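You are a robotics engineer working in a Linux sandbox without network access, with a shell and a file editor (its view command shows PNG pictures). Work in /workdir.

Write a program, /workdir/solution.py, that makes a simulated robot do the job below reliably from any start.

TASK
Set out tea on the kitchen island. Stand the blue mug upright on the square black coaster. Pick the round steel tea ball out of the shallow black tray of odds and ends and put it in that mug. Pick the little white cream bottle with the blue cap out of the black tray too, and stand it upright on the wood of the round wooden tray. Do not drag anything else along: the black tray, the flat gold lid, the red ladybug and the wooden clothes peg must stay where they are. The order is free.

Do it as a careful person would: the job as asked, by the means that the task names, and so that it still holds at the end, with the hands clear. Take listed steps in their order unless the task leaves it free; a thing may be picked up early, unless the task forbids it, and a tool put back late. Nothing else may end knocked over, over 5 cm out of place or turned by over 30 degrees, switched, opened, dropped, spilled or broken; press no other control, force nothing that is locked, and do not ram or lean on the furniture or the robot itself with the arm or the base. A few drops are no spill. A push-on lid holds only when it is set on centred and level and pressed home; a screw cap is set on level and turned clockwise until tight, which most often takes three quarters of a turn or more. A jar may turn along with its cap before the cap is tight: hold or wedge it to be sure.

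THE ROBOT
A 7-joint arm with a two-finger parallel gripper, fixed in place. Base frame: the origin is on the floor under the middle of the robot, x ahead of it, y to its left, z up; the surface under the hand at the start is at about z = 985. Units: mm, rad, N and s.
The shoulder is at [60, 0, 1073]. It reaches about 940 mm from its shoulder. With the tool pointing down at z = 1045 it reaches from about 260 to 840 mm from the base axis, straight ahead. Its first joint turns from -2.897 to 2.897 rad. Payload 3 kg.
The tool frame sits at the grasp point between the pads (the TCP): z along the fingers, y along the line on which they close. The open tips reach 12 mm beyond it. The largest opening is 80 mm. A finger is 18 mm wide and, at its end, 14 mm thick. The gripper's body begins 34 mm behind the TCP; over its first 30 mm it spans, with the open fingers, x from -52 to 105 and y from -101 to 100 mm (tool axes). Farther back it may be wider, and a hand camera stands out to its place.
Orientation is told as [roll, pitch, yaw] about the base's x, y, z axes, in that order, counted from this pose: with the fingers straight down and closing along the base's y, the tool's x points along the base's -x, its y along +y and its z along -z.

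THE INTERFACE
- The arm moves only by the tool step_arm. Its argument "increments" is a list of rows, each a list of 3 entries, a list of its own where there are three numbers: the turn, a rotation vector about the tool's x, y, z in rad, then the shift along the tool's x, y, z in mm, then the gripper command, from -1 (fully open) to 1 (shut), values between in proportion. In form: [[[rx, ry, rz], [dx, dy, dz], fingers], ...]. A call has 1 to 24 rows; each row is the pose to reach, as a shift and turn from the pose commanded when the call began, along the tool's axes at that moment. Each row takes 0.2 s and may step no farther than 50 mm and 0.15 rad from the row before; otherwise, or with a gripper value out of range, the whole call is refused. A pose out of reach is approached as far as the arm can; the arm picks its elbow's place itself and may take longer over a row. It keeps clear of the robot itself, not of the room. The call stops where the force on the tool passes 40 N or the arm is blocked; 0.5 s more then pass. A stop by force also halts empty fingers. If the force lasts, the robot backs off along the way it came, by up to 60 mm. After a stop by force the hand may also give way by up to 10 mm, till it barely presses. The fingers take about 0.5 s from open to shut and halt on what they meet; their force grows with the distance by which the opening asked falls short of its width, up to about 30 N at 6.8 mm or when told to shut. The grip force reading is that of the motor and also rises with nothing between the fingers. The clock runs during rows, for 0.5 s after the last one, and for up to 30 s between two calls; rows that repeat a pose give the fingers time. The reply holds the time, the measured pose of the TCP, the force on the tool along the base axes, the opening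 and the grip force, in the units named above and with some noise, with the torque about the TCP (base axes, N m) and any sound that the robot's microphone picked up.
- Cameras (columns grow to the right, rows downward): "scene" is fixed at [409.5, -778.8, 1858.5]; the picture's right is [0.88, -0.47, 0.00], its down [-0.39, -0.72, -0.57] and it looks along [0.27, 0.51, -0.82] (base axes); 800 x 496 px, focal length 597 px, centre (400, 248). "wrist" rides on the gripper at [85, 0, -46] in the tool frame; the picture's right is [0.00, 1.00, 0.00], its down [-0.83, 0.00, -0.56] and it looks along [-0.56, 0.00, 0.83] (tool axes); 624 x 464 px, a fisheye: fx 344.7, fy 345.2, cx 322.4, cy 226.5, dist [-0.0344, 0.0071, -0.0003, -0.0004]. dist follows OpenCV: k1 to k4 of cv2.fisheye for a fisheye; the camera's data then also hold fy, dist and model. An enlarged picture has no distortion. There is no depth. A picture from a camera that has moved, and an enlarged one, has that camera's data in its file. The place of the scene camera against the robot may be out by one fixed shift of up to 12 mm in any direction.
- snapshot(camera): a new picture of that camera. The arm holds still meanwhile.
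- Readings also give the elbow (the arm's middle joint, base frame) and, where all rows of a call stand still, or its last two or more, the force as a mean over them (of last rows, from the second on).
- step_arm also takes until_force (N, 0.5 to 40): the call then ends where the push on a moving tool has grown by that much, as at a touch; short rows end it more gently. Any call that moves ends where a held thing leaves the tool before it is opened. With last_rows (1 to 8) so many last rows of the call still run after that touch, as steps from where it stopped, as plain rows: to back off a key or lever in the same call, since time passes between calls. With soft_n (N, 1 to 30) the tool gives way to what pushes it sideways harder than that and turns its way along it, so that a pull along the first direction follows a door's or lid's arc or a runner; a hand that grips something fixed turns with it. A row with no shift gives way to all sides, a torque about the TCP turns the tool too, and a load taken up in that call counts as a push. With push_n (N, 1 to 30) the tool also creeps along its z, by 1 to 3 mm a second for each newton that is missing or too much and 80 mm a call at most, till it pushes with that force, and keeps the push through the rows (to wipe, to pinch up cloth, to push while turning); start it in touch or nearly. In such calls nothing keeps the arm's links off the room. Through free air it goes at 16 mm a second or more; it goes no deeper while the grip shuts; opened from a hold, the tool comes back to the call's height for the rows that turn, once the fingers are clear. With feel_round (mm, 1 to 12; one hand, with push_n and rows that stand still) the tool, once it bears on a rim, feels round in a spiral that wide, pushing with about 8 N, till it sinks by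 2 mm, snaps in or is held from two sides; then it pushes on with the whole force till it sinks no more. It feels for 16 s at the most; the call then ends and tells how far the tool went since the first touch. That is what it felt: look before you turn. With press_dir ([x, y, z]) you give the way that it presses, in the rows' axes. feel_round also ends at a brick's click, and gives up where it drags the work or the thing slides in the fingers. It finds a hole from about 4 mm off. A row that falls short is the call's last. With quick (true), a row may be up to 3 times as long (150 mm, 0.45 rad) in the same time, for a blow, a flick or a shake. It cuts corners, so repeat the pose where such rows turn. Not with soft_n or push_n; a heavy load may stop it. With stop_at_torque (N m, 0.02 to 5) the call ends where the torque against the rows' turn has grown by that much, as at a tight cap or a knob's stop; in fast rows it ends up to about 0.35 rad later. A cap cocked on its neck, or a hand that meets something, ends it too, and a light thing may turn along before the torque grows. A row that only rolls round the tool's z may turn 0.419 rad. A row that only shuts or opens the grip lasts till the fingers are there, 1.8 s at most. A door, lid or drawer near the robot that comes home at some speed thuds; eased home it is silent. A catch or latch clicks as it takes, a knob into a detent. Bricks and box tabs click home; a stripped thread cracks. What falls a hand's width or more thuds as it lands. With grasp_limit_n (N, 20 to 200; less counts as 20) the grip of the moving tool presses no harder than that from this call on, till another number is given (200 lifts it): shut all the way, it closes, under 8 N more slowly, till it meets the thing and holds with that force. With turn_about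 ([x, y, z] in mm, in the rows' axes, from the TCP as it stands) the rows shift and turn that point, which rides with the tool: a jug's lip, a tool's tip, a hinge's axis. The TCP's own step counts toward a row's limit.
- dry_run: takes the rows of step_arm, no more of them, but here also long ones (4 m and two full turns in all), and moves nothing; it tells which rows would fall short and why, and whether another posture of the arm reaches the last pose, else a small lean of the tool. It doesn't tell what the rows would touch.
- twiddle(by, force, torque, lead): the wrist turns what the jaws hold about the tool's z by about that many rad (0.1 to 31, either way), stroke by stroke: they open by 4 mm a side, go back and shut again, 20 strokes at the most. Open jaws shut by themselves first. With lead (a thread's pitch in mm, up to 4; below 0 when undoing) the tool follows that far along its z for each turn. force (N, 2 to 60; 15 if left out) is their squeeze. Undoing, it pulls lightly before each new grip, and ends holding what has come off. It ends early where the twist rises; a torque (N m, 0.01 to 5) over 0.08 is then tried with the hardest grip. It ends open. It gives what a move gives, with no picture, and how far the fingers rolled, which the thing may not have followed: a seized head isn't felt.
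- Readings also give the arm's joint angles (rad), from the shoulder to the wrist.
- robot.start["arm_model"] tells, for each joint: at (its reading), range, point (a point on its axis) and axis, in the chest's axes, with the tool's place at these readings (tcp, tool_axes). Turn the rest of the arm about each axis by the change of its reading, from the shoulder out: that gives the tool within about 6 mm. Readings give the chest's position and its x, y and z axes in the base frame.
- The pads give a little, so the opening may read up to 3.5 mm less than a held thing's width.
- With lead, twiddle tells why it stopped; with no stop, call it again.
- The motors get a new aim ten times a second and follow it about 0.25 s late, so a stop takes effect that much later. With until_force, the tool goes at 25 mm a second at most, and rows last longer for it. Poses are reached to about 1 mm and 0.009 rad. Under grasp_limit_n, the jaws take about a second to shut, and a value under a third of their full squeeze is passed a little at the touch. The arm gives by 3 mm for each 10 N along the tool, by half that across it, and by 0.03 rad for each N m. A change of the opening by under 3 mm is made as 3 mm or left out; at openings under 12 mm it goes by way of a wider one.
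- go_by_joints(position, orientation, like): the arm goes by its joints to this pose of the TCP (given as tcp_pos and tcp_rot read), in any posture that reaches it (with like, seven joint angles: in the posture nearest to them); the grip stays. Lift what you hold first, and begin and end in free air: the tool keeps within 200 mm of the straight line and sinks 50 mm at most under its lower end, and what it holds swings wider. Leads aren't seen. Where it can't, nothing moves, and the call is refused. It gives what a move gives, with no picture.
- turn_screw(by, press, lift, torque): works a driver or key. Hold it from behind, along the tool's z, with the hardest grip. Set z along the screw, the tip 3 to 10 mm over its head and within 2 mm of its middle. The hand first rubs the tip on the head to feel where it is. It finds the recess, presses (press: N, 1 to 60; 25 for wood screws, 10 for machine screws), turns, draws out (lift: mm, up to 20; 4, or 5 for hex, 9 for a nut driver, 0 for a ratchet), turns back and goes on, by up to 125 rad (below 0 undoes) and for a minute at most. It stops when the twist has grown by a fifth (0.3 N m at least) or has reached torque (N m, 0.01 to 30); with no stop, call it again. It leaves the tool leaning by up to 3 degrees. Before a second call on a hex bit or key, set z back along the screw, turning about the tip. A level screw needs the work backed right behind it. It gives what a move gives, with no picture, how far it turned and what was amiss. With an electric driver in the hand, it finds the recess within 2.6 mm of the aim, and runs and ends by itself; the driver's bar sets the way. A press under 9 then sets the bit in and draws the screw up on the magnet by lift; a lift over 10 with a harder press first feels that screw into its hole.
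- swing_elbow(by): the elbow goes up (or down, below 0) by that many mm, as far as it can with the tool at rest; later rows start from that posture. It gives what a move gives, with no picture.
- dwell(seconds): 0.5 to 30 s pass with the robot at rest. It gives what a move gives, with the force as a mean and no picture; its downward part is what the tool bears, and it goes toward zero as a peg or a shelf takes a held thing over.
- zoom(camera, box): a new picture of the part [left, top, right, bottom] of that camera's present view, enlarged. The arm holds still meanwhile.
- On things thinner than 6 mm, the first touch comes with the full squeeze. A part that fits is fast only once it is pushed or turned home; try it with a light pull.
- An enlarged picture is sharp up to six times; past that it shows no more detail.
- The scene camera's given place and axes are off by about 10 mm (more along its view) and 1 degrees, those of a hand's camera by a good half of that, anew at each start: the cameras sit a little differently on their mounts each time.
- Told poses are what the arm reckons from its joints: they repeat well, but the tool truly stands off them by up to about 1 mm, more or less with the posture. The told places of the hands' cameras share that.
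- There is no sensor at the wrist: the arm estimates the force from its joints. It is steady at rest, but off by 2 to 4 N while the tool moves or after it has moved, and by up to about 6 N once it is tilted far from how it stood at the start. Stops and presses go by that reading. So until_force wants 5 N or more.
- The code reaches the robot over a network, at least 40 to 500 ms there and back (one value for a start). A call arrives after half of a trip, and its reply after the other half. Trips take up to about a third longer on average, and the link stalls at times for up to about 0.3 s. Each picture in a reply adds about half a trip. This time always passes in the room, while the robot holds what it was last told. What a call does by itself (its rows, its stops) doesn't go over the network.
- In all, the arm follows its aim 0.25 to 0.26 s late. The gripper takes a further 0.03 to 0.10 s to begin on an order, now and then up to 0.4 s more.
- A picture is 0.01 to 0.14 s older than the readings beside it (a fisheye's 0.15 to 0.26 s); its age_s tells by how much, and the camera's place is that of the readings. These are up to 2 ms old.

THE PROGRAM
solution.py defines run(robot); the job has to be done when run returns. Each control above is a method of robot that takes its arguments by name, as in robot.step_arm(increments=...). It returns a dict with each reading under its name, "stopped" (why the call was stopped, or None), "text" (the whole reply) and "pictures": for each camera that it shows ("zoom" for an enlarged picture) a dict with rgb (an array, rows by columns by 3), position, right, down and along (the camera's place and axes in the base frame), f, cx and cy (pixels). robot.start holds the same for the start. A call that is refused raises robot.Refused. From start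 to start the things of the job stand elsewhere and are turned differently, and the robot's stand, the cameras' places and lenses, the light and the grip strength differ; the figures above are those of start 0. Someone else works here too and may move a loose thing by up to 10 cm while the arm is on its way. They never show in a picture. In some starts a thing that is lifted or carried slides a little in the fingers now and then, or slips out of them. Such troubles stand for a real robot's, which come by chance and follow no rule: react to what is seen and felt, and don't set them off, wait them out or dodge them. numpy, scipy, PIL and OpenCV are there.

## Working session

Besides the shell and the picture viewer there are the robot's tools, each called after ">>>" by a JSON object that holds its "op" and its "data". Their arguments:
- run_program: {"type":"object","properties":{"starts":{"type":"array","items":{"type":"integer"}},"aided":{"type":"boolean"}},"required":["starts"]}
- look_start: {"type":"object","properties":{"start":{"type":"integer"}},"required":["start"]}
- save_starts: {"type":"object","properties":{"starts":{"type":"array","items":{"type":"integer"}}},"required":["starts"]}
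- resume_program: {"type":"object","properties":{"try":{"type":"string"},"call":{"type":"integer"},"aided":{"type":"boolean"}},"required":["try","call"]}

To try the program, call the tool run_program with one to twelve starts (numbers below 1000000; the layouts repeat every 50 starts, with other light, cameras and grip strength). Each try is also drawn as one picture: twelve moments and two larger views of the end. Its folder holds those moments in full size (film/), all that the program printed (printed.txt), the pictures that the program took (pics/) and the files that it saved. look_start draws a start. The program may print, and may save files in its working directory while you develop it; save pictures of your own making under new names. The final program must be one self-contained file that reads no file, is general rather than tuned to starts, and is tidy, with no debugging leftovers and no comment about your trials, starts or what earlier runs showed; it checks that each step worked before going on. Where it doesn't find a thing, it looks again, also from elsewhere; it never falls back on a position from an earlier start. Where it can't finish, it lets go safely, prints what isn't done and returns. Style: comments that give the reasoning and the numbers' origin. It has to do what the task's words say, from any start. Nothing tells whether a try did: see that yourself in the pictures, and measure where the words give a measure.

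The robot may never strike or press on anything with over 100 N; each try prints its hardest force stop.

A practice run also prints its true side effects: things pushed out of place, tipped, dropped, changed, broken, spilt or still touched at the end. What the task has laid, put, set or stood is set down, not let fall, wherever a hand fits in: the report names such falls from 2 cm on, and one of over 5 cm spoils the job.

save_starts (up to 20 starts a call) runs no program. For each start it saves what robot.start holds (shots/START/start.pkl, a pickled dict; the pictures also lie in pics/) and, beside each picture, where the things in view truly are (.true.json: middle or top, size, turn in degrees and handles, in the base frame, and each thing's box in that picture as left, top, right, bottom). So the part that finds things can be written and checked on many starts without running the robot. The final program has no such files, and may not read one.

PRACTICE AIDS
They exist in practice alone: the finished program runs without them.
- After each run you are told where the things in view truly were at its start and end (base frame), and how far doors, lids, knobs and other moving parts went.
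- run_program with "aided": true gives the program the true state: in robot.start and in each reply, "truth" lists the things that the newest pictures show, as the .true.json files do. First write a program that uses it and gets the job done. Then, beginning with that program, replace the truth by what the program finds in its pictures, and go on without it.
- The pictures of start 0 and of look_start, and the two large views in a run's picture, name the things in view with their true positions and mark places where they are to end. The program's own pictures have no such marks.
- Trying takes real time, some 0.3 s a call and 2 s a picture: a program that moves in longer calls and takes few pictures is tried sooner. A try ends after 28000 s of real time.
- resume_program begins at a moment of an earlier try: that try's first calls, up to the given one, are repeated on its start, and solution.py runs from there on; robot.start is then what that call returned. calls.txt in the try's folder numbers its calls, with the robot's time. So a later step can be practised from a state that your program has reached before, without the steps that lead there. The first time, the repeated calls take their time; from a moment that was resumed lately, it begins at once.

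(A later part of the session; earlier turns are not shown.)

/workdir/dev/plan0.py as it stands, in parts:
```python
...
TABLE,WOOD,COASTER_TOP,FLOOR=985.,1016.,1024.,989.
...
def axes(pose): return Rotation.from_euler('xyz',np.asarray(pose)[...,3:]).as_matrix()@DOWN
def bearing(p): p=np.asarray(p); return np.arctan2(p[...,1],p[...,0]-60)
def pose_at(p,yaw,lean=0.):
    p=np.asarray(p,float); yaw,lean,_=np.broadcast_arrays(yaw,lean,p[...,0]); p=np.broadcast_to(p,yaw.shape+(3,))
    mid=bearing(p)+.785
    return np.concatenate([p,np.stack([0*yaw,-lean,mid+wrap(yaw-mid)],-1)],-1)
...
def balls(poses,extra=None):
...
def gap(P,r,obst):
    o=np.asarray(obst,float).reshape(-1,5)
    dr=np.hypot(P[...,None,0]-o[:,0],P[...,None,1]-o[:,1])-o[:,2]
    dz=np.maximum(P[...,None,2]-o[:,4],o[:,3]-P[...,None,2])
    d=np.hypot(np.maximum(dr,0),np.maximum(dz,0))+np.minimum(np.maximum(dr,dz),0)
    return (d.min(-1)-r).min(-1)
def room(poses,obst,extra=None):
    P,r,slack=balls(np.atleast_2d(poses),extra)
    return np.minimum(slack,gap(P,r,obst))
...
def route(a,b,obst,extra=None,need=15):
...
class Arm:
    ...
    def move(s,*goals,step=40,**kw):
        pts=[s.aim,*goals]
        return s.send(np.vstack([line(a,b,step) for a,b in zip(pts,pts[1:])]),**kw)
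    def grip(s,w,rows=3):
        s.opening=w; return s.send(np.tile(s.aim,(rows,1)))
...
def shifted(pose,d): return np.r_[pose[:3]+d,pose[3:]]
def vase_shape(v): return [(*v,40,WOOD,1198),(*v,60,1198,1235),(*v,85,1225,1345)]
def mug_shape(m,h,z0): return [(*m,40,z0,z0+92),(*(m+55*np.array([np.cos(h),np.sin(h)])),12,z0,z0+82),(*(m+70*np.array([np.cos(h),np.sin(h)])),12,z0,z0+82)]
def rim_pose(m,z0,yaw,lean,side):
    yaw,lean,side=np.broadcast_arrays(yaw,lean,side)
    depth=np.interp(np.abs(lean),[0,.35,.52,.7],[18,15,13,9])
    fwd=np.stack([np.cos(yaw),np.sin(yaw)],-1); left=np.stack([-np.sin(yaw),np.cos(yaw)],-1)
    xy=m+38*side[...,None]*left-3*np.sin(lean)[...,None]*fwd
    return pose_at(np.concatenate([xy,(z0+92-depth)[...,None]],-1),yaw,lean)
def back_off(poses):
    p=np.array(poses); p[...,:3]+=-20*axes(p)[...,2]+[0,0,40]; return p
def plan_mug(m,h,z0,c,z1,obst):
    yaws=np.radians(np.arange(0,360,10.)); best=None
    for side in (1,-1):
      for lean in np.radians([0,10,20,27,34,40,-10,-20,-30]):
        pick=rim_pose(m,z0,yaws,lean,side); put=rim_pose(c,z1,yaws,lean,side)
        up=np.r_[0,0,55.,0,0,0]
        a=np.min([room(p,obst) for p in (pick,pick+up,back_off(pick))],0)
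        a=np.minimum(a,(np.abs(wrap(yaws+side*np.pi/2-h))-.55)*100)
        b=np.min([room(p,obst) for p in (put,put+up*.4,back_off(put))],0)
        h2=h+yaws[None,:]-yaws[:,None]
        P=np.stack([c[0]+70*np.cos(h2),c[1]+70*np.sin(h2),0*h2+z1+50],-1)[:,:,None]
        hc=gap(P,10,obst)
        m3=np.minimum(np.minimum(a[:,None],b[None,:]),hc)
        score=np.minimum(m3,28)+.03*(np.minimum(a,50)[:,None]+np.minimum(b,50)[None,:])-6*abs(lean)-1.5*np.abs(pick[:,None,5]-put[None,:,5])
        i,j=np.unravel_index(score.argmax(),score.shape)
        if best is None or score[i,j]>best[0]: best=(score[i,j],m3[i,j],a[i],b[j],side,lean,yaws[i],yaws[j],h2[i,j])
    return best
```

```bash
cd /workdir; python3 - <<'E'
import pickle
L=pickle.load(open('runs/004_start19/log.pkl','rb'))
print(L[3][1].keys(), repr(L[3][1]['text'])); print(L[1][1].keys(), repr(L[1][1]['text']))
print([o for o in L[5][1]['truth'] if 'mat' in o['name']], [o for l in L for o in l[1]['truth'] if 'mat' in o['name']][:1])
E
cat > dev/aided0.py <<'E'
def run(robot):
    arm=Arm(robot); T={}; log=[]
    short={'mug':'mug','slate coaster':'coaster','tea ball':'ball','miniature bottle':'bottle','canning lid':'lid','ladybug magnet':'bug','clothes peg':'peg','black drip tray':'tray','wooden turntable tray':'wood','orange vase':'vase'}
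    def upd(r,tag,held=None):
        for o in r['truth']:
            n=short.get(o['name'])
            if n is None: continue
            if n in T and n!=held and (np.linalg.norm(np.subtract(o['centre'],T[n]['centre']))>3 or abs(o['tilt']-T[n]['tilt'])>3): print('  !! moved',tag,n,T[n]['centre'],'->',o['centre'],o['yaw'],o['tilt'])
            T[n]=o
        if held and any(short.get(o['name'])==held for o in r['truth']):
            p=arm.pose; print('   held',tag,held,((np.array(T[held]['centre'])-p[:3])@axes(p)).round(0),'tilt',T[held]['tilt'],'z',T[held]['foot_top_z'][0],'w',arm.state['gripper_width'],'t',arm.state['time_s'],arm.state['stopped'] and arm.state['stopped'][:90])
    def look(tag,held=None,cam='wrist'):
        r=robot.snapshot(camera=cam); log.append((tag,r,arm.state)); upd(r,tag,held)
    def xy(n): return np.array(T[n]['centre'][:2])
    def mug():
        h=np.radians(T['mug']['yaw']); return xy('mug')-19.5*np.array([np.cos(h),np.sin(h)]),h
    upd(robot.start,'start'); log.append(('start',robot.start,robot.start))
    y=np.radians(T['tray']['yaw']); R=np.array([[np.cos(y),-np.sin(y)],[np.sin(y),np.cos(y)]]); c=xy('tray')
    fixed=vase_shape(c+R@[201,391])+[(*(c+R@[103,447]),46,WOOD,1112),(0,0,3000,0,TABLE),(*xy('wood'),165,0,WOOD)]
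    def world(*skip):
        o=list(fixed)
        if 'mug' not in skip: o+=mug_shape(*mug(),T['mug']['foot_top_z'][0])
        if 'bottle' not in skip: o.append((*xy('bottle'),17,0,T['bottle']['foot_top_z'][1]))
        return o
    FING=np.array([(0,y,3,14) for y in(-45,0,45)],float)
    def travel(goal,obst,extra=FING,**kw): return arm.move(*route(arm.aim,goal,obst,extra),**kw)
    def best(poses,obst,extra=None,pref=0):
        m=np.min([room(p,obst,extra) for p in poses],0); sc=np.minimum(m,35)-3*np.abs(poses[0][:,5]-arm.aim[5])-20*np.abs(poses[0][:,4])+pref
        i=sc.argmax(); print('   margin',m[i].round(),np.degrees(poses[0][i,3:]).round()); return poses[0][i]
    YAWS=np.radians(np.arange(0,360,10.))
    def view(p,tag,yaw=None,lean=0,dist=200):
        yaws=YAWS if yaw is None else yaw+np.radians(np.arange(-40,41,10.))
        yy,ll=[g.ravel() for g in np.meshgrid(yaws,lean+np.array([0,.2,.4,-.2]))]
        Rr=axes(pose_at(p,yy,ll)); tcp=np.array(p)-Rr@(np.array([85,0,-46])+dist*np.array([-.4,0,.92]))
        P=pose_at(tcp,yy,ll); g=best([P],world(),FING,-20*np.abs(ll-lean)+20*np.abs(ll)-(0 if yaw is None else 10*np.abs(yy-yaw)))
        travel(g,world()); arm.grip(arm.opening,1); look(tag)
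    arm.state=robot.swing_elbow(by=200); arm.aim=arm.pose
    b=np.r_[xy('ball'),1010]; az=bearing(b)
    view(b,'cal0',az,0,280); view(b,'cal1',az+1.5,-.3,260); view(b,'cal2',az-1.3,.3,260)
    view(np.r_[xy('coaster')*.6+xy('wood')*.4,1020],'wood',None,0,330)
    view(np.r_[mug()[0],1060],'mug',None,0,200)
    # bottle
    for k in range(3):
        if T['bottle']['tilt']>20: print('BOTTLE LIES'); break
        bo=xy('bottle'); z0=T['bottle']['foot_top_z'][0]; P=pose_at([*bo,z0+113],YAWS); g=best([P],world('bottle'))
        arm.opening=60; travel(shifted(g,[0,0,55]),world()); look('pre_bottle')
        if np.linalg.norm(xy('bottle')-bo)>4: continue
        arm.move(g,step=15); look('at_bottle')
        if np.linalg.norm(xy('bottle')-bo)>4: arm.move(shifted(g,[0,0,55])); continue
        arm.grip(0); look('shut','bottle')
        B=plan_mug(*mug(),TABLE,xy('coaster'),COASTER_TOP,world('mug','bottle')); put=rim_pose(xy('coaster'),COASTER_TOP,B[7],B[5],B[4])
        Pm,rm,_=balls(np.array([put,back_off(put)]))
        G=np.array([(x,y_) for x in range(-130,131,10) for y_ in range(-130,131,10) if np.hypot(x,y_)<=130])+xy('wood')
        clear=np.array([min(gap(Pm,rm,[(*q,17,0,1141)]).min(),np.linalg.norm(q-xy('coaster'))-95) for q in G])
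        G=G[clear>12]; allp=np.vstack([pose_at([*q,WOOD+113],YAWS[::3]) for q in G]); m=np.minimum(room(allp,world('bottle')),gap(allp[:,None,:3]-[0,0,60],17,fixed[:4]))
        i=(np.minimum(m,40)-2*np.abs(allp[:,5]-g[5])-.02*np.linalg.norm(allp[:,:2]-g[:2],axis=1)).argmax(); q=allp[i]; print('   spot',m[i].round(),((q[:2]-xy('wood'))@R).round())
        arm.move(shifted(g,[0,0,55]),step=15); look('lift','bottle')
        if arm.state['gripper_width']<10: print('LOST'); arm.grip(60); look('lost',cam='scene'); continue
        travel(shifted(q,[0,0,28]),world('bottle'),np.array([(0,0,40,17),(0,0,92,17)],float),step=30); look('carried','bottle')
        if arm.state['gripper_width']<10 or arm.state['stopped']: print('LOST'); arm.grip(60); look('lost',cam='scene'); continue
        arm.move(shifted(q,[0,0,-8]),step=3,until_force=5); look('set','bottle'); arm.grip(50); arm.move(shifted(q,[0,0,60]),step=20); look('left'); break
    # ball
    for k in range(3):
        b=np.array(T['ball']['centre']); P=pose_at(b+[0,0,9],YAWS); d=xy('bug')-b[:2]
        g=best([P],world(),None,10*np.abs(np.cos(YAWS-np.arctan2(d[1],d[0]))))
        arm.opening=58; travel(shifted(g,[0,0,55]),world()); look('pre_ball')
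        if np.linalg.norm(T['ball']['centre']-b)>3: continue
        arm.move(g,step=15); look('at_ball')
        if np.linalg.norm(T['ball']['centre']-b)>3: arm.move(shifted(g,[0,0,55])); continue
        arm.grip(0); look('shut','ball'); arm.move(shifted(g,[0,0,55]),step=15); look('lift','ball')
        if arm.state['gripper_width']<30: print('LOST'); arm.grip(60); look('lost',cam='scene'); continue
        for kk in range(3):
            m=mug()[0]; yy,ll=[a.ravel() for a in np.meshgrid(YAWS,np.radians(np.arange(0,46,5)))]; P=pose_at([*m,1115],yy,ll)
            P[:,:3]-=9*axes(P)[:,:,2]*[1,1,0]
            q=best([P],world('mug'),None,-60*ll)
            travel(q,world(),np.array([(0,0,9,22)],float),step=30); look('over','ball')
            if np.linalg.norm(mug()[0]-m)<4 or arm.state['gripper_width']<30: break
        if arm.state['gripper_width']<30: print('LOST'); arm.grip(60); look('lost',cam='scene'); continue
        arm.move(shifted(q,[0,0,-50]),step=3,until_force=5); look('in','ball'); arm.grip(45); look('let go'); arm.grip(30); arm.move(q,step=20); break
    # mug
    for k in range(3):
        if T['mug']['tilt']>20: print('MUG LIES'); break
        m,h=mug(); z0=T['mug']['foot_top_z'][0]; B=plan_mug(m,h,z0,xy('coaster'),COASTER_TOP,world('mug')); print('   plan',np.round(B[:5]),np.degrees(B[5:]).round())
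        g=rim_pose(m,z0,B[6],B[5],B[4]); arm.opening=26; travel(back_off(g),world(),FING[1:2]); look('pre_mug')
        if np.linalg.norm(mug()[0]-m)>4: continue
        arm.move(g,step=10,until_force=8); look('at_mug'); arm.grip(0); look('shut','mug')
        arm.move(shifted(g,[0,0,58]),step=12); look('lift','mug')
        if arm.state['gripper_width']<2: print('LOST'); arm.grip(26); look('lost',cam='scene'); continue
        put=rim_pose(xy('coaster'),COASTER_TOP,B[7],B[5],B[4]); held=np.array([np.r_[(np.r_[m,z0+z]-g[:3])@axes(g),40] for z in (40,60)])
        travel(shifted(put,[0,0,20]),world('mug'),held,step=30); look('carried','mug')
        if arm.state['gripper_width']<2 or arm.state['stopped']: print('LOST'); arm.grip(26); look('lost',cam='scene'); continue
        put=rim_pose(xy('coaster'),COASTER_TOP,B[7],B[5],B[4]); arm.move(shifted(put,[0,0,15]))
        arm.move(shifted(put,[0,0,-10]),step=3,until_force=7); look('set','mug'); arm.grip(26); arm.move(back_off(put),step=15); look('left'); break
    view(np.r_[mug()[0],1100],'end',None,.2,200); look('end',cam='scene')
    pickle.dump(log,open('log.pkl','wb'))
E
sed -i 's/-6\*abs(lean)/-12*abs(lean)/' dev/plan0.py; cat dev/plan0.py dev/aided0.py > solution.py
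```

```text
dict_keys(['stopped', 'text', 'taken', 'truth', 'pictures']) 'taken'
dict_keys(['stopped', 'text', '4.96 times; it has an f, cx and cy of its own', 'truth', 'pictures']) '4.96 times; it has an f, cx and cy of its own'
[] [{'name': 'woven place mat', 'centre': [640.0, 117.0, 986.0], 'size': [340.0, 420.0, 3.0], 'yaw': -4.0, 'tilt': 0, 'foot_top_z': [985.0, 988.0]}]
```

>>> {"op": "run_program", "data": {"starts": [0,1], "aided": true}}

```text
start 0: the program ran to its end; ended at 113 s after 68 calls; force stops 0; side effects: none; picture: runs/007_start0/film.png
truly, at the start (base frame, mm): mug middle [651.0, -605.0, 1031.0], turned -11.0 degrees; slate coaster middle [771.0, -309.0, 1020.0], turned -29.0 degrees; tea ball middle [458.0, -415.0, 1009.0], turned -45.0 degrees; miniature bottle middle [523.0, -466.0, 1051.0], turned -45.0 degrees; wooden turntable tray middle [834.0, -224.0, 1002.0], turned -49.0 degrees; canning lid middle [414.0, -371.0, 990.0], turned -45.0 degrees; ladybug magnet middle [506.0, -423.0, 998.0], turned -45.0 degrees; clothes peg middle [468.0, -482.0, 994.0], turned -45.0 degrees; black drip tray middle [458.0, -415.0, 997.0], turned -45.0 degrees
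truly, at the end (base frame, mm): mug middle [780.0, -295.0, 1070.0], turned 67.0 degrees; slate coaster middle [771.0, -308.0, 1020.0], turned -29.0 degrees; tea ball middle [776.0, -301.0, 1050.0], turned 23.0 degrees; miniature bottle middle [715.0, -193.0, 1078.0], turned -65.0 degrees; wooden turntable tray middle [834.0, -224.0, 1002.0], turned -49.0 degrees; canning lid middle [414.0, -371.0, 990.0], turned -45.0 degrees; ladybug magnet middle [506.0, -423.0, 998.0], turned -45.0 degrees; clothes peg middle [468.0, -482.0, 994.0], turned -45.0 degrees; black drip tray middle [458.0, -415.0, 997.0], turned -45.0 degrees; dried flower bunch middle [876.0, -280.0, 1182.0], turned -49.0 degrees; orange vase middle [876.0, -280.0, 1107.0], turned -49.0 degrees; jar candle middle [844.0, -175.0, 1063.0], turned -49.0 degrees; woven place mat middle [825.0, -245.0, 986.0], turned -49.0 degrees
   margin 120.0 [ -0.  -0. -46.]
   margin 73.0 [ 0. 17. 40.]
   margin 42.0 [  -0.  -17. -111.]
   margin 38.0 [  0. -11. -40.]
   margin 73.0 [  0. -23. -40.]
   margin 101.0 [  0.  -0. -40.]
   held shut bottle [-0. -0. 51.] tilt 0 z 989.0 w 17.4 t 40.0 None
   spot 40.0 [-106.  -64.]
   held lift bottle [-0.  0. 51.] tilt 0 z 1044.0 w 17.4 t 42.8 None
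   held carried bottle [ 1.  0. 52.] tilt 0 z 1044.0 w 17.4 t 46.9 None
   held set bottle [ 0.  0. 51.] tilt 0 z 1016.0 w 17.4 t 50.9 stopped in row 11: the force on the tool changed by as much as was asked; the commanded po
   margin 67.0 [  0.  -0. -30.]
   held shut ball [-2. -0.  9.] tilt 0 z 989.0 w 39.1 t 64.3 None
   held lift ball [-2.  0.  9.] tilt 0 z 1044.0 w 39.1 t 66.8 None
   margin 48.0 [  0. -25. -30.]
   held over ball [-1. -0.  9.] tilt 25 z 1079.0 w 39.1 t 71.3 None
   held in ball [-2.  0.  9.] tilt 25 z 1039.0 w 39.1 t 76.1 stopped in row 16: the force on the tool changed by as much as was asked; the commanded po
  !! moved let go ball [631.0, -602.0, 1068.0] -> [642.0, -604.0, 1011.0] -57.0 0
   plan [21. 31. 56. 32. -1.] [ 34. 270. 350.  66.]
   held shut mug [15. 55. 33.] tilt 1 z 984.0 w 5.7 t 92.2 None
  !! moved lift ball [640.0, -603.0, 1011.0] -> [640.0, -602.0, 1068.0] -56.0 2
   held lift mug [15. 56. 33.] tilt 2 z 1040.0 w 5.5 t 95.0 None
  !! moved carried ball [640.0, -602.0, 1068.0] -> [776.0, -300.0, 1068.0] 23.0 2
   held carried mug [15. 54. 33.] tilt 2 z 1039.0 w 5.5 t 99.0 None
  !! moved set ball [776.0, -300.0, 1068.0] -> [776.0, -300.0, 1050.0] 23.0 1
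   held set mug [14. 54. 34.] tilt 1 z 1023.0 w 5.5 t 103.5 stopped in row 8: the force on the tool changed by as much as was asked; the commanded pos
   margin 36.0 [  0. -23. -10.]

start 1: the program ran to its end; ended at 97 s after 68 calls; force stops 0; side effects: none; picture: runs/007_start1/film.png
truly, at the start (base frame, mm): mug middle [896.0, 25.0, 1031.0], turned 149.0 degrees; slate coaster middle [646.0, 417.0, 1020.0], turned 16.0 degrees; tea ball middle [500.0, 121.0, 1009.0], turned 0.0 degrees; miniature bottle middle [583.0, 131.0, 1051.0], turned 0.0 degrees; wooden turntable tray middle [631.0, 522.0, 1002.0], turned -4.0 degrees; canning lid middle [438.0, 121.0, 990.0], turned 0.0 degrees; ladybug magnet middle [540.0, 149.0, 998.0], turned 0.0 degrees; clothes peg middle [555.0, 81.0, 994.0], turned 0.0 degrees; black drip tray middle [500.0, 121.0, 997.0], turned 0.0 degrees; dried flower bunch middle [701.0, 512.0, 1182.0], turned -4.0 degrees; jar candle middle [604.0, 564.0, 1063.0], turned -4.0 degrees; orange vase middle [701.0, 512.0, 1107.0], turned -4.0 degrees
truly, at the end (base frame, mm): mug middle [630.0, 413.0, 1070.0], turned -171.0 degrees; slate coaster middle [646.0, 417.0, 1020.0], turned 16.0 degrees; miniature bottle middle [531.0, 442.0, 1078.0], turned 0.0 degrees; wooden turntable tray middle [631.0, 522.0, 1002.0], turned -4.0 degrees; canning lid middle [438.0, 121.0, 990.0], turned 0.0 degrees; ladybug magnet middle [540.0, 149.0, 998.0], turned 0.0 degrees; clothes peg middle [555.0, 81.0, 994.0], turned 0.0 degrees; black drip tray middle [500.0, 121.0, 997.0], turned 0.0 degrees; dried flower bunch middle [701.0, 512.0, 1182.0], turned -4.0 degrees; orange vase middle [701.0, 512.0, 1107.0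], turned -4.0 degrees; jar candle middle [604.0, 564.0, 1063.0], turned -4.0 degrees; woven place mat middle [640.0, 501.0, 986.0], turned -4.0 degrees
truly, parts that move: right island drawer slides from 0 (shut) to 360 (open) mm: 0 at the start, 0 to 0 on the way, 0 at the end
   margin 119.0 [ 0. -0. 15.]
   margin 79.0 [  0.  17. 101.]
   margin 36.0 [ -0. -17. -49.]
   margin 36.0 [  0. -11.   0.]
   margin 33.0 [  0. -23.  -0.]
   margin 90.0 [ 0. -0. -0.]
   held shut bottle [-0. -0. 50.] tilt 0 z 989.0 w 17.7 t 34.7 None
   spot 47.0 [-100.  -80.]
   held lift bottle [ 0.  0. 50.] tilt 0 z 1044.0 w 17.7 t 37.0 None
   held carried bottle [-0. -1. 50.] tilt 0 z 1044.0 w 17.7 t 40.4 None
   held set bottle [ 0. -1. 51.] tilt 0 z 1016.0 w 17.7 t 44.0 stopped in row 12: the force on the tool changed by as much as was asked; the commanded po
   margin 65.0 [ 0. -0. 20.]
   held shut ball [-1.  0. 10.] tilt 1 z 989.0 w 37.7 t 55.5 None
   held lift ball [-2. -0. 10.] tilt 1 z 1043.0 w 37.7 t 57.5 None
   margin 42.0 [  0. -30.  10.]
   held over ball [-1.  0. 10.] tilt 30 z 1077.0 w 37.7 t 62.7 None
   held in ball [-1.  1. 15.] tilt 34 z 1035.0 w 34.3 t 67.0 stopped in row 16: the force on the tool changed by as much as was asked; the commanded po
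  !! moved let go ball [915.0, 15.0, 1064.0] -> [904.0, 17.0, 1009.0] -43.0 63
   plan [21. 27. 41. 27. -1.] [ 34.  10.  50. 190.]
   held shut mug [30. 50. 22.] tilt 0 z 985.0 w 6.5 t 79.5 None
  !! moved lift ball [905.0, 17.0, 1009.0] -> [905.0, 15.0, 1066.0] -42.0 63
   held lift mug [31. 49. 22.] tilt 2 z 1039.0 w 6.5 t 81.7 None
  !! moved carried ball [905.0, 15.0, 1066.0] -> [640.0, 414.0, 1067.0] -3.0 63
   held carried mug [31. 49. 22.] tilt 1 z 1041.0 w 6.5 t 86.3 None
  !! moved set ball [640.0, 414.0, 1067.0] -> [640.0, 414.0, 1048.0] -3.0 63
   held set mug [31. 50. 22.] tilt 1 z 1023.0 w 6.5 t 90.2 stopped in row 9: the force on the tool changed by as much as was asked; the commanded pos
   margin 38.0 [  0. -23.  50.]
```

```bash
cd /workdir; sed -i 's/P=pose_at(b+\[0,0,9\],YAWS)/P=pose_at(b+[0,0,7],YAWS)/' dev/aided0.py; sed -i 's/^def run(robot):/def run(robot):\n    import sys; sys.stdout=open("out.txt","w",buffering=1)/' dev/aided0.py; cat dev/plan0.py dev/aided0.py > solution.py
```

```text
(no output)
```

>>> {"op": "run_program", "data": {"starts": [2,3,4,5,6,8,9,10,11,12,13,14], "aided": true}}

```text
start 2: the program ran to its end; ended at 93 s after 68 calls; force stops 0; side effects: none; picture: runs/008_start2/film.png
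truly, at the start (base frame, mm): mug middle [342.0, 526.0, 1031.0], turned -154.0 degrees; slate coaster middle [138.0, 599.0, 1020.0], turned 61.0 degrees; tea ball middle [244.0, 286.0, 1009.0], turned 45.0 degrees; miniature bottle middle [296.0, 352.0, 1051.0], turned 45.0 degrees; wooden turntable tray middle [54.0, 663.0, 1002.0], turned 41.0 degrees; canning lid middle [200.0, 243.0, 990.0], turned 45.0 degrees; ladybug magnet middle [252.0, 334.0, 998.0], turned 45.0 degrees; clothes peg middle [311.0, 297.0, 994.0], turned 45.0 degrees; black drip tray middle [244.0, 286.0, 997.0], turned 45.0 degrees; dried flower bunch middle [110.0, 705.0, 1182.0], turned 41.0 degrees; jar candle middle [5.0, 673.0, 1063.0], turned 41.0 degrees; orange vase middle [110.0, 705.0, 1107.0], turned 41.0 degrees; woven place mat middle [74.0, 654.0, 986.0], turned 41.0 degrees
truly, at the end (base frame, mm): mug middle [122.0, 595.0, 1070.0], turned -173.0 degrees; slate coaster middle [138.0, 599.0, 1020.0], turned 61.0 degrees; tea ball middle [140.0, 600.0, 1050.0], turned 15.0 degrees; miniature bottle middle [13.0, 543.0, 1078.0], turned 25.0 degrees; wooden turntable tray middle [54.0, 663.0, 1002.0], turned 41.0 degrees; canning lid middle [200.0, 243.0, 990.0], turned 45.0 degrees; ladybug magnet middle [252.0, 334.0, 998.0], turned 45.0 degrees; clothes peg middle [311.0, 297.0, 994.0], turned 45.0 degrees; black drip tray middle [244.0, 286.0, 997.0], turned 45.0 degrees; dried flower bunch middle [110.0, 705.0, 1182.0], turned 41.0 degrees; orange vase middle [110.0, 705.0, 1107.0], turned 41.0 degrees; jar candle middle [5.0, 673.0, 1063.0], turned 41.0 degrees; woven place mat middle [74.0, 654.0, 986.0], turned 41.0 degrees
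truly, parts that move: right island drawer slides from 0 (shut) to 360 (open) mm: 0 at the start, 0 to 0 on the way, 0 at the end

start 3: the program ran to its end; ended at 93 s after 78 calls; force stops 0; side effects: none; picture: runs/008_start3/film.png
truly, at the start (base frame, mm): mug middle [420.0, 663.0, 1031.0], turned -115.0 degrees; slate coaster middle [124.0, 719.0, 1020.0], turned 61.0 degrees; tea ball middle [230.0, 407.0, 1009.0], turned 45.0 degrees; miniature bottle middle [282.0, 472.0, 1051.0], turned 45.0 degrees; wooden turntable tray middle [40.0, 783.0, 1002.0], turned 41.0 degrees; canning lid middle [186.0, 363.0, 990.0], turned 45.0 degrees; ladybug magnet middle [238.0, 455.0, 998.0], turned 45.0 degrees; clothes peg middle [297.0, 417.0, 994.0], turned 45.0 degrees; black drip tray middle [230.0, 407.0, 997.0], turned 45.0 degrees
truly, at the end (base frame, mm): mug middle [119.0, 704.0, 1070.0], turned -115.0 degrees; slate coaster middle [124.0, 719.0, 1020.0], turned 61.0 degrees; tea ball middle [140.0, 726.0, 1047.0], turned 159.0 degrees; miniature bottle middle [-1.0, 663.0, 1078.0], turned 15.0 degrees; wooden turntable tray middle [40.0, 783.0, 1002.0], turned 41.0 degrees; canning lid middle [186.0, 362.0, 990.0], turned 46.0 degrees; ladybug magnet middle [239.0, 454.0, 998.0], turned 45.0 degrees; clothes peg middle [297.0, 417.0, 994.0], turned 45.0 degrees; black drip tray middle [230.0, 406.0, 997.0], turned 45.0 degrees; dried flower bunch middle [96.0, 825.0, 1182.0], turned 41.0 degrees; orange vase middle [96.0, 825.0, 1107.0], turned 41.0 degrees; jar candle middle [-9.0, 793.0, 1063.0], turned 41.0 degrees; woven place mat middle [60.0, 774.0, 986.0], turned 41.0 degrees

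start 4: the program ran to its end; ended at 111 s after 68 calls; force stops 0; side effects: none; picture: runs/008_start4/film.png
truly, at the start (base frame, mm): mug middle [821.0, 71.0, 1031.0], turned 115.0 degrees; slate coaster middle [596.0, 329.0, 1020.0], turned 16.0 degrees; tea ball middle [450.0, 33.0, 1009.0], turned 0.0 degrees; miniature bottle middle [533.0, 43.0, 1051.0], turned 0.0 degrees; wooden turntable tray middle [581.0, 434.0, 1002.0], turned -4.0 degrees; canning lid middle [388.0, 33.0, 990.0], turned 0.0 degrees; ladybug magnet middle [490.0, 61.0, 998.0], turned 0.0 degrees; clothes peg middle [505.0, -7.0, 994.0], turned 0.0 degrees; black drip tray middle [450.0, 33.0, 997.0], turned 0.0 degrees; dried flower bunch middle [651.0, 424.0, 1182.0], turned -4.0 degrees
truly, at the end (base frame, mm): mug middle [588.0, 344.0, 1070.0], turned 116.0 degrees; slate coaster middle [596.0, 329.0, 1020.0], turned 16.0 degrees; tea ball middle [601.0, 327.0, 1050.0], turned -2.0 degrees; miniature bottle middle [481.0, 354.0, 1078.0], turned 0.0 degrees; wooden turntable tray middle [581.0, 434.0, 1002.0], turned -4.0 degrees; canning lid middle [388.0, 33.0, 990.0], turned 0.0 degrees; ladybug magnet middle [490.0, 61.0, 998.0], turned 0.0 degrees; clothes peg middle [505.0, -7.0, 994.0], turned 0.0 degrees; black drip tray middle [450.0, 33.0, 997.0], turned 0.0 degrees; dried flower bunch middle [651.0, 424.0, 1182.0], turned -4.0 degrees; orange vase middle [651.0, 424.0, 1107.0], turned -4.0 degrees; jar candle middle [554.0, 476.0, 1063.0], turned -4.0 degrees; woven place mat middle [590.0, 413.0, 986.0], turned -4.0 degrees

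start 5: the program ran to its end; ended at 113 s after 68 calls; force stops 0; side effects: none; picture: runs/008_start5/film.png
truly, at the start (base frame, mm): mug middle [528.0, 593.0, 1031.0], turned 143.0 degrees; slate coaster middle [120.0, 723.0, 1020.0], turned 61.0 degrees; tea ball middle [226.0, 410.0, 1009.0], turned 45.0 degrees; miniature bottle middle [278.0, 476.0, 1051.0], turned 45.0 degrees; wooden turntable tray middle [36.0, 786.0, 1002.0], turned 41.0 degrees; canning lid middle [183.0, 366.0, 990.0], turned 45.0 degrees; ladybug magnet middle [235.0, 458.0, 998.0], turned 45.0 degrees; clothes peg middle [294.0, 421.0, 994.0], turned 45.0 degrees; black drip tray middle [226.0, 410.0, 997.0], turned 45.0 degrees; jar candle middle [-13.0, 797.0, 1063.0], turned 41.0 degrees; dried flower bunch middle [92.0, 829.0, 1182.0], turned 41.0 degrees
truly, at the end (base frame, mm): mug middle [102.0, 729.0, 1070.0], turned 151.0 degrees; slate coaster middle [120.0, 723.0, 1020.0], turned 61.0 degrees; tea ball middle [124.0, 736.0, 1052.0], turned 64.0 degrees; miniature bottle middle [36.0, 656.0, 1078.0], turned 55.0 degrees; wooden turntable tray middle [36.0, 786.0, 1002.0], turned 41.0 degrees; canning lid middle [183.0, 366.0, 990.0], turned 45.0 degrees; ladybug magnet middle [235.0, 458.0, 998.0], turned 45.0 degrees; clothes peg middle [294.0, 421.0, 994.0], turned 45.0 degrees; black drip tray middle [226.0, 410.0, 997.0], turned 45.0 degrees; dried flower bunch middle [92.0, 829.0, 1182.0], turned 41.0 degrees; orange vase middle [92.0, 829.0, 1107.0], turned 41.0 degrees; jar candle middle [-13.0, 797.0, 1063.0], turned 41.0 degrees; woven place mat middle [57.0, 778.0, 986.0], turned 41.0 degrees
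truly, parts that move: right island drawer slides from 0 (shut) to 360 (open) mm: 0 at the start, 0 to 0 on the way, 0 at the end

start 6: the program ran to its end; ended at 104 s after 68 calls; force stops 0; side effects: none; picture: runs/008_start6/film.png
truly, at the start (base frame, mm): mug middle [564.0, 371.0, 1031.0], turned 31.0 degrees; slate coaster middle [142.0, 604.0, 1020.0], turned 61.0 degrees; tea ball middle [248.0, 291.0, 1009.0], turned 45.0 degrees; miniature bottle middle [300.0, 356.0, 1051.0], turned 45.0 degrees; wooden turntable tray middle [58.0, 667.0, 1002.0], turned 41.0 degrees; canning lid middle [204.0, 247.0, 990.0], turned 45.0 degrees; ladybug magnet middle [257.0, 339.0, 998.0], turned 45.0 degrees; clothes peg middle [315.0, 301.0, 994.0], turned 45.0 degrees; black drip tray middle [248.0, 291.0, 997.0], turned 45.0 degrees
truly, at the end (base frame, mm): mug middle [152.0, 612.0, 1070.0], turned 30.0 degrees; slate coaster middle [142.0, 604.0, 1020.0], turned 61.0 degrees; tea ball middle [124.0, 611.0, 1052.0], turned 19.0 degrees; miniature bottle middle [18.0, 548.0, 1078.0], turned 25.0 degrees; wooden turntable tray middle [58.0, 667.0, 1002.0], turned 41.0 degrees; canning lid middle [204.0, 247.0, 990.0], turned 45.0 degrees; black drip tray middle [248.0, 291.0, 997.0], turned 45.0 degrees; dried flower bunch middle [114.0, 709.0, 1182.0], turned 41.0 degrees; orange vase middle [114.0, 709.0, 1107.0], turned 41.0 degrees; jar candle middle [9.0, 677.0, 1063.0], turned 41.0 degrees; woven place mat middle [79.0, 658.0, 986.0], turned 41.0 degrees
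truly, parts that move: right island drawer slides from 0 (shut) to 360 (open) mm: 0 at the start, 0 to 0 on the way, 0 at the end

start 8: the program ran to its end; ended at 88 s after 68 calls; force stops 0; side effects: none; picture: runs/008_start8/film.png
truly, at the start (base frame, mm): mug middle [624.0, 283.0, 1031.0], turned -86.0 degrees; slate coaster middle [247.0, 620.0, 1020.0], turned -42.0 degrees; tea ball middle [429.0, 330.0, 1009.0], turned 45.0 degrees; miniature bottle middle [480.0, 395.0, 1051.0], turned 45.0 degrees; wooden turntable tray middle [238.0, 706.0, 1002.0], turned 41.0 degrees; canning lid middle [385.0, 286.0, 990.0], turned 45.0 degrees; ladybug magnet middle [437.0, 378.0, 998.0], turned 45.0 degrees; clothes peg middle [496.0, 340.0, 994.0], turned 45.0 degrees; black drip tray middle [429.0, 330.0, 997.0], turned 45.0 degrees; jar candle middle [189.0, 716.0, 1063.0], turned 41.0 degrees; dried flower bunch middle [294.0, 748.0, 1182.0], turned 41.0 degrees
truly, at the end (base frame, mm): mug middle [246.0, 600.0, 1070.0], turned -106.0 degrees; slate coaster middle [247.0, 620.0, 1020.0], turned -42.0 degrees; tea ball middle [250.0, 621.0, 1050.0], turned 24.0 degrees; miniature bottle middle [138.0, 626.0, 1078.0], turned 45.0 degrees; wooden turntable tray middle [238.0, 706.0, 1002.0], turned 41.0 degrees; canning lid middle [385.0, 286.0, 990.0], turned 45.0 degrees; ladybug magnet middle [437.0, 378.0, 998.0], turned 45.0 degrees; clothes peg middle [496.0, 340.0, 994.0], turned 45.0 degrees; black drip tray middle [429.0, 330.0, 997.0], turned 45.0 degrees; dried flower bunch middle [294.0, 748.0, 1182.0], turned 41.0 degrees; jar candle middle [189.0, 716.0, 1063.0], turned 41.0 degrees; orange vase middle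 [294.0, 748.0, 1107.0], turned 41.0 degrees; woven place mat middle [259.0, 697.0, 986.0], turned 41.0 degrees

start 9: the program ran to its end; ended at 107 s after 78 calls; force stops 0; side effects: none; picture: runs/008_start9/film.png
truly, at the start (base frame, mm): mug middle [741.0, 580.0, 1031.0], turned -11.0 degrees; slate coaster middle [237.0, 554.0, 1020.0], turned -48.0 degrees; tea ball middle [419.0, 288.0, 1009.0], turned 45.0 degrees; miniature bottle middle [471.0, 353.0, 1051.0], turned 45.0 degrees; wooden turntable tray middle [229.0, 664.0, 1002.0], turned 41.0 degrees; canning lid middle [376.0, 244.0, 990.0], turned 45.0 degrees; ladybug magnet middle [428.0, 336.0, 998.0], turned 45.0 degrees; clothes peg middle [487.0, 298.0, 994.0], turned 45.0 degrees; black drip tray middle [419.0, 288.0, 997.0], turned 45.0 degrees; dried flower bunch middle [285.0, 706.0, 1182.0], turned 41.0 degrees
truly, at the end (base frame, mm): mug middle [250.0, 563.0, 1070.0], turned 35.0 degrees; slate coaster middle [237.0, 554.0, 1020.0], turned -48.0 degrees; tea ball middle [241.0, 548.0, 1048.0], turned 35.0 degrees; miniature bottle middle [120.0, 604.0, 1078.0], turned 38.0 degrees; wooden turntable tray middle [229.0, 664.0, 1002.0], turned 41.0 degrees; canning lid middle [376.0, 244.0, 990.0], turned 45.0 degrees; ladybug magnet middle [428.0, 336.0, 998.0], turned 45.0 degrees; clothes peg middle [487.0, 298.0, 994.0], turned 45.0 degrees; black drip tray middle [419.0, 288.0, 997.0], turned 45.0 degrees; dried flower bunch middle [285.0, 706.0, 1182.0], turned 41.0 degrees; jar candle middle [180.0, 674.0, 1063.0], turned 41.0 degrees; orange vase middle [285.0, 706.0, 1107.0], turned 41.0 degrees; woven place mat middle [250.0, 655.0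, 986.0], turned 41.0 degrees

start 10: the program ran to its end; ended at 83 s after 68 calls; force stops 0; side effects: miniature bottle tipped; miniature bottle on the floor; picture: runs/008_start10/film.png
truly, at the start (base frame, mm): mug middle [576.0, 703.0, 1031.0], turned -90.0 degrees; slate coaster middle [337.0, 798.0, 1020.0], turned 61.0 degrees; tea ball middle [443.0, 485.0, 1009.0], turned 45.0 degrees; miniature bottle middle [494.0, 551.0, 1051.0], turned 45.0 degrees; wooden turntable tray middle [252.0, 861.0, 1002.0], turned 41.0 degrees; canning lid middle [399.0, 441.0, 990.0], turned 45.0 degrees; ladybug magnet middle [451.0, 533.0, 998.0], turned 45.0 degrees; clothes peg middle [510.0, 496.0, 994.0], turned 45.0 degrees; black drip tray middle [443.0, 485.0, 997.0], turned 45.0 degrees
truly, at the end (base frame, mm): mug middle [342.0, 784.0, 1070.0], turned -57.0 degrees; slate coaster middle [337.0, 798.0, 1020.0], turned 61.0 degrees; wooden turntable tray middle [252.0, 861.0, 1002.0], turned 41.0 degrees; canning lid middle [399.0, 441.0, 990.0], turned 45.0 degrees; ladybug magnet middle [451.0, 533.0, 998.0], turned 45.0 degrees; clothes peg middle [510.0, 496.0, 994.0], turned 45.0 degrees; black drip tray middle [443.0, 485.0, 997.0], turned 45.0 degrees; dried flower bunch middle [309.0, 903.0, 1182.0], turned 41.0 degrees; orange vase middle [309.0, 903.0, 1107.0], turned 41.0 degrees; jar candle middle [204.0, 872.0, 1063.0], turned 41.0 degrees; woven place mat middle [273.0, 853.0, 986.0], turned 41.0 degrees

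start 11: the program ran to its end; ended at 109 s after 68 calls; force stops 0; side effects: none; picture: runs/008_start11/film.png
truly, at the start (base frame, mm): mug middle [774.0, -54.0, 1031.0], turned -33.0 degrees; slate coaster middle [596.0, 462.0, 1020.0], turned 16.0 degrees; tea ball middle [450.0, 166.0, 1009.0], turned 0.0 degrees; miniature bottle middle [533.0, 176.0, 1051.0], turned 0.0 degrees; wooden turntable tray middle [581.0, 567.0, 1002.0], turned -4.0 degrees; canning lid middle [388.0, 166.0, 990.0], turned 0.0 degrees; ladybug magnet middle [490.0, 194.0, 998.0], turned 0.0 degrees; clothes peg middle [505.0, 126.0, 994.0], turned 0.0 degrees; black drip tray middle [450.0, 166.0, 997.0], turned 0.0 degrees; dried flower bunch middle [651.0, 557.0, 1182.0], turned -4.0 degrees
truly, at the end (base frame, mm): mug middle [608.0, 453.0, 1070.0], turned -32.0 degrees; slate coaster middle [596.0, 462.0, 1020.0], turned 16.0 degrees; tea ball middle [593.0, 464.0, 1050.0], turned 0.0 degrees; miniature bottle middle [481.0, 497.0, 1078.0], turned 0.0 degrees; wooden turntable tray middle [581.0, 567.0, 1002.0], turned -4.0 degrees; canning lid middle [388.0, 166.0, 990.0], turned 0.0 degrees; ladybug magnet middle [490.0, 194.0, 998.0], turned 0.0 degrees; clothes peg middle [505.0, 126.0, 994.0], turned 0.0 degrees; black drip tray middle [450.0, 166.0, 997.0], turned 0.0 degrees; dried flower bunch middle [651.0, 557.0, 1182.0], turned -4.0 degrees; orange vase middle [651.0, 557.0, 1107.0], turned -4.0 degrees; jar candle middle [554.0, 609.0, 1063.0], turned -4.0 degrees; woven place mat middle [590.0, 546.0, 986.0], turned -4.0 degrees

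start 12: the program ran to its end; ended at 89 s after 74 calls; force stops 0; side effects: none; picture: runs/008_start12/film.png
truly, at the start (base frame, mm): mug middle [837.0, -302.0, 1031.0], turned 17.0 degrees; slate coaster middle [596.0, 138.0, 1020.0], turned 16.0 degrees; tea ball middle [450.0, -158.0, 1009.0], turned 0.0 degrees; miniature bottle middle [533.0, -148.0, 1051.0], turned 0.0 degrees; wooden turntable tray middle [581.0, 243.0, 1002.0], turned -4.0 degrees; canning lid middle [388.0, -158.0, 990.0], turned 0.0 degrees; ladybug magnet middle [490.0, -130.0, 998.0], turned 0.0 degrees; clothes peg middle [505.0, -198.0, 994.0], turned 0.0 degrees; black drip tray middle [450.0, -158.0, 997.0], turned 0.0 degrees; dried flower bunch middle [651.0, 233.0, 1182.0], turned -4.0 degrees
truly, at the end (base frame, mm): mug middle [587.0, 150.0, 1070.0], turned 128.0 degrees; slate coaster middle [596.0, 138.0, 1020.0], turned 16.0 degrees; tea ball middle [455.0, -169.0, 1006.0], turned 24.0 degrees; miniature bottle middle [481.0, 163.0, 1078.0], turned 0.0 degrees; wooden turntable tray middle [581.0, 243.0, 1002.0], turned -4.0 degrees; canning lid middle [404.0, -182.0, 990.0], turned 13.0 degrees; ladybug magnet middle [496.0, -129.0, 998.0], turned 7.0 degrees; clothes peg middle [525.0, -212.0, 994.0], turned 10.0 degrees; black drip tray middle [464.0, -167.0, 997.0], turned 10.0 degrees; dried flower bunch middle [651.0, 233.0, 1182.0], turned -4.0 degrees; orange vase middle [651.0, 233.0, 1107.0], turned -4.0 degrees; jar candle middle [554.0, 285.0, 1063.0], turned -4.0 degrees; woven place mat middle [590.0, 222.0, 986.0], turned -4.0 degrees

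start 13: the program ran to its end; ended at 97 s after 68 calls; force stops 0; side effects: none; picture: runs/008_start13/film.png
truly, at the start (base frame, mm): mug middle [731.0, 332.0, 1031.0], turned -65.0 degrees; slate coaster middle [408.0, 577.0, 1020.0], turned 61.0 degrees; tea ball middle [514.0, 264.0, 1009.0], turned 45.0 degrees; miniature bottle middle [566.0, 330.0, 1051.0], turned 45.0 degrees; wooden turntable tray middle [324.0, 640.0, 1002.0], turned 41.0 degrees; canning lid middle [470.0, 220.0, 990.0], turned 45.0 degrees; ladybug magnet middle [523.0, 312.0, 998.0], turned 45.0 degrees; clothes peg middle [581.0, 274.0, 994.0], turned 45.0 degrees; black drip tray middle [514.0, 264.0, 997.0], turned 45.0 degrees; dried flower bunch middle [380.0, 682.0, 1182.0], turned 41.0 degrees; jar candle middle [275.0, 651.0, 1063.0], turned 41.0 degrees; orange vase middle [380.0, 682.0, 1107.0], turned 41.0 degrees; woven place mat middle [344.0, 631.0, 986.0], turned 41.0 degrees
truly, at the end (base frame, mm): mug middle [422.0, 566.0, 1070.0], turned -32.0 degrees; slate coaster middle [408.0, 577.0, 1020.0], turned 61.0 degrees; tea ball middle [407.0, 592.0, 1052.0], turned 63.0 degrees; miniature bottle middle [324.0, 510.0, 1078.0], turned 55.0 degrees; wooden turntable tray middle [324.0, 640.0, 1002.0], turned 41.0 degrees; canning lid middle [470.0, 220.0, 990.0], turned 45.0 degrees; ladybug magnet middle [523.0, 312.0, 998.0], turned 45.0 degrees; clothes peg middle [581.0, 274.0, 994.0], turned 45.0 degrees; black drip tray middle [514.0, 264.0, 997.0], turned 45.0 degrees; dried flower bunch middle [380.0, 682.0, 1182.0], turned 41.0 degrees; orange vase middle [380.0, 682.0, 1107.0], turned 41.0 degrees; jar candle middle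 [275.0, 651.0, 1063.0], turned 41.0 degrees; woven place mat middle [344.0, 631.0, 986.0], turned 41.0 degrees

start 14: the program ran to its end; ended at 90 s after 74 calls; force stops 0; side effects: none; picture: runs/008_start14/film.png
truly, at the start (base frame, mm): mug middle [503.0, 131.0, 1031.0], turned 122.0 degrees; slate coaster middle [519.0, 525.0, 1020.0], turned -29.0 degrees; tea ball middle [206.0, 419.0, 1009.0], turned -45.0 degrees; miniature bottle middle [272.0, 367.0, 1051.0], turned -45.0 degrees; wooden turntable tray middle [583.0, 609.0, 1002.0], turned -49.0 degrees; canning lid middle [163.0, 462.0, 990.0], turned -45.0 degrees; ladybug magnet middle [255.0, 410.0, 998.0], turned -45.0 degrees; clothes peg middle [217.0, 351.0, 994.0], turned -45.0 degrees; black drip tray middle [206.0, 419.0, 997.0], turned -45.0 degrees
truly, at the end (base frame, mm): mug middle [505.0, 531.0, 1070.0], turned 150.0 degrees; slate coaster middle [519.0, 525.0, 1020.0], turned -29.0 degrees; tea ball middle [223.0, 439.0, 1009.0], turned -32.0 degrees; miniature bottle middle [464.0, 619.0, 1078.0], turned -85.0 degrees; wooden turntable tray middle [583.0, 609.0, 1002.0], turned -49.0 degrees; canning lid middle [161.0, 455.0, 990.0], turned -45.0 degrees; ladybug magnet middle [253.0, 403.0, 998.0], turned -45.0 degrees; clothes peg middle [216.0, 345.0, 994.0], turned -47.0 degrees; black drip tray middle [204.0, 402.0, 997.0], turned -45.0 degrees; dried flower bunch middle [625.0, 553.0, 1182.0], turned -49.0 degrees; orange vase middle [625.0, 553.0, 1107.0], turned -49.0 degrees; jar candle middle [593.0, 658.0, 1063.0], turned -49.0 degrees; woven place mat middle [574.0, 588.0, 986.0], turned -49.0 degrees
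```

```bash
cd /workdir; for d in $(ls -d runs/008* | sort -V); do echo "== $d"; grep -E "LOST|LIES|SHORT|TIGHT|moved" $d/out.txt | grep -vE "moved (let go|lift|carried|set) ball" | cut -c1-200; done
```

```text
== runs/008_start2
== runs/008_start3
SHORT time_s: 51.4
LOST
== runs/008_start4
  !! moved shut ball [845.0, 58.0, 1013.0] -> [833.0, 54.0, 1011.0] -2.0 0
== runs/008_start5
== runs/008_start6
  !! moved shut ball [535.0, 370.0, 1013.0] -> [532.0, 369.0, 1013.0] 24.0 38
  !! moved left mug [155.0, 612.0, 1071.0] -> [152.0, 612.0, 1070.0] 30.0 0
== runs/008_start8
== runs/008_start9
SHORT time_s: 26.0
SHORT time_s: 36.1
LOST
== runs/008_start10
SHORT time_s: 24.4
SHORT time_s: 36.6
SHORT time_s: 44.1
  !! moved pre_ball bottle [199.0, 744.0, 1078.0] -> [129.0, 358.0, 1001.0] -143.0 81
  !! moved at_ball bottle [129.0, 358.0, 1001.0] -> [-97.0, 330.0, 18.0] 118.0 96
  !! moved shut bottle [-97.0, 330.0, 18.0] -> [-82.0, 241.0, 17.0] 98.0 90
  !! moved over bottle [-82.0, 241.0, 17.0] -> [-83.0, 246.0, 17.0] 98.0 90
== runs/008_start11
== runs/008_start12
  !! moved pre_ball ball [450.0, -158.0, 1009.0] -> [450.0, -128.0, 1009.0] 1.0 0
SHORT time_s: 47.8
  !! moved shut lid [388.0, -158.0, 990.0] -> [389.0, -163.0, 990.0] 0.0 0
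  !! moved shut bug [490.0, -130.0, 998.0] -> [491.0, -134.0, 998.0] 0.0 0
  !! moved shut peg [505.0, -198.0, 994.0] -> [506.0, -202.0, 994.0] -1.0 0
  !! moved shut tray [450.0, -158.0, 997.0] -> [452.0, -168.0, 997.0] 0.0 0
SHORT time_s: 50.9
LOST
  !! moved shut lid [389.0, -163.0, 990.0] -> [403.0, -181.0, 990.0] 13.0 0
  !! moved shut bug [491.0, -134.0, 998.0] -> [496.0, -135.0, 998.0] 8.0 0
  !! moved shut peg [506.0, -202.0, 994.0] -> [527.0, -206.0, 994.0] 17.0 0
  !! moved shut tray [452.0, -168.0, 997.0] -> [464.0, -171.0, 997.0] 10.0 0
  !! moved lift bug [496.0, -135.0, 998.0] -> [496.0, -129.0, 998.0] 7.0 0
  !! moved lift peg [527.0, -206.0, 994.0] -> [525.0, -212.0, 994.0] 10.0 0
  !! moved lift tray [464.0, -171.0, 997.0] -> [464.0, -167.0, 997.0] 10.0 0
LOST
== runs/008_start13
== runs/008_start14
SHORT time_s: 44.6
  !! moved pre_ball ball [206.0, 419.0, 1009.0] -> [229.0, 439.0, 1009.0] -47.0 0
SHORT time_s: 51.1
  !! moved shut lid [163.0, 463.0, 990.0] -> [162.0, 459.0, 990.0] -45.0 0
  !! moved shut bug [255.0, 411.0, 998.0] -> [254.0, 407.0, 998.0] -45.0 0
  !! moved shut tray [207.0, 419.0, 997.0] -> [205.0, 409.0, 997.0] -45.0 0
SHORT time_s: 55.1
LOST
SHORT time_s: 60.1
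  !! moved shut lid [162.0, 460.0, 990.0] -> [161.0, 455.0, 990.0] -45.0 0
  !! moved shut bug [254.0, 407.0, 998.0] -> [253.0, 403.0, 998.0] -45.0 0
  !! moved shut peg [217.0, 349.0, 994.0] -> [216.0, 345.0, 994.0] -47.0 0
  !! moved shut tray [205.0, 409.0, 997.0] -> [204.0, 402.0, 997.0] -45.0 0
SHORT time_s: 63.6
LOST
```

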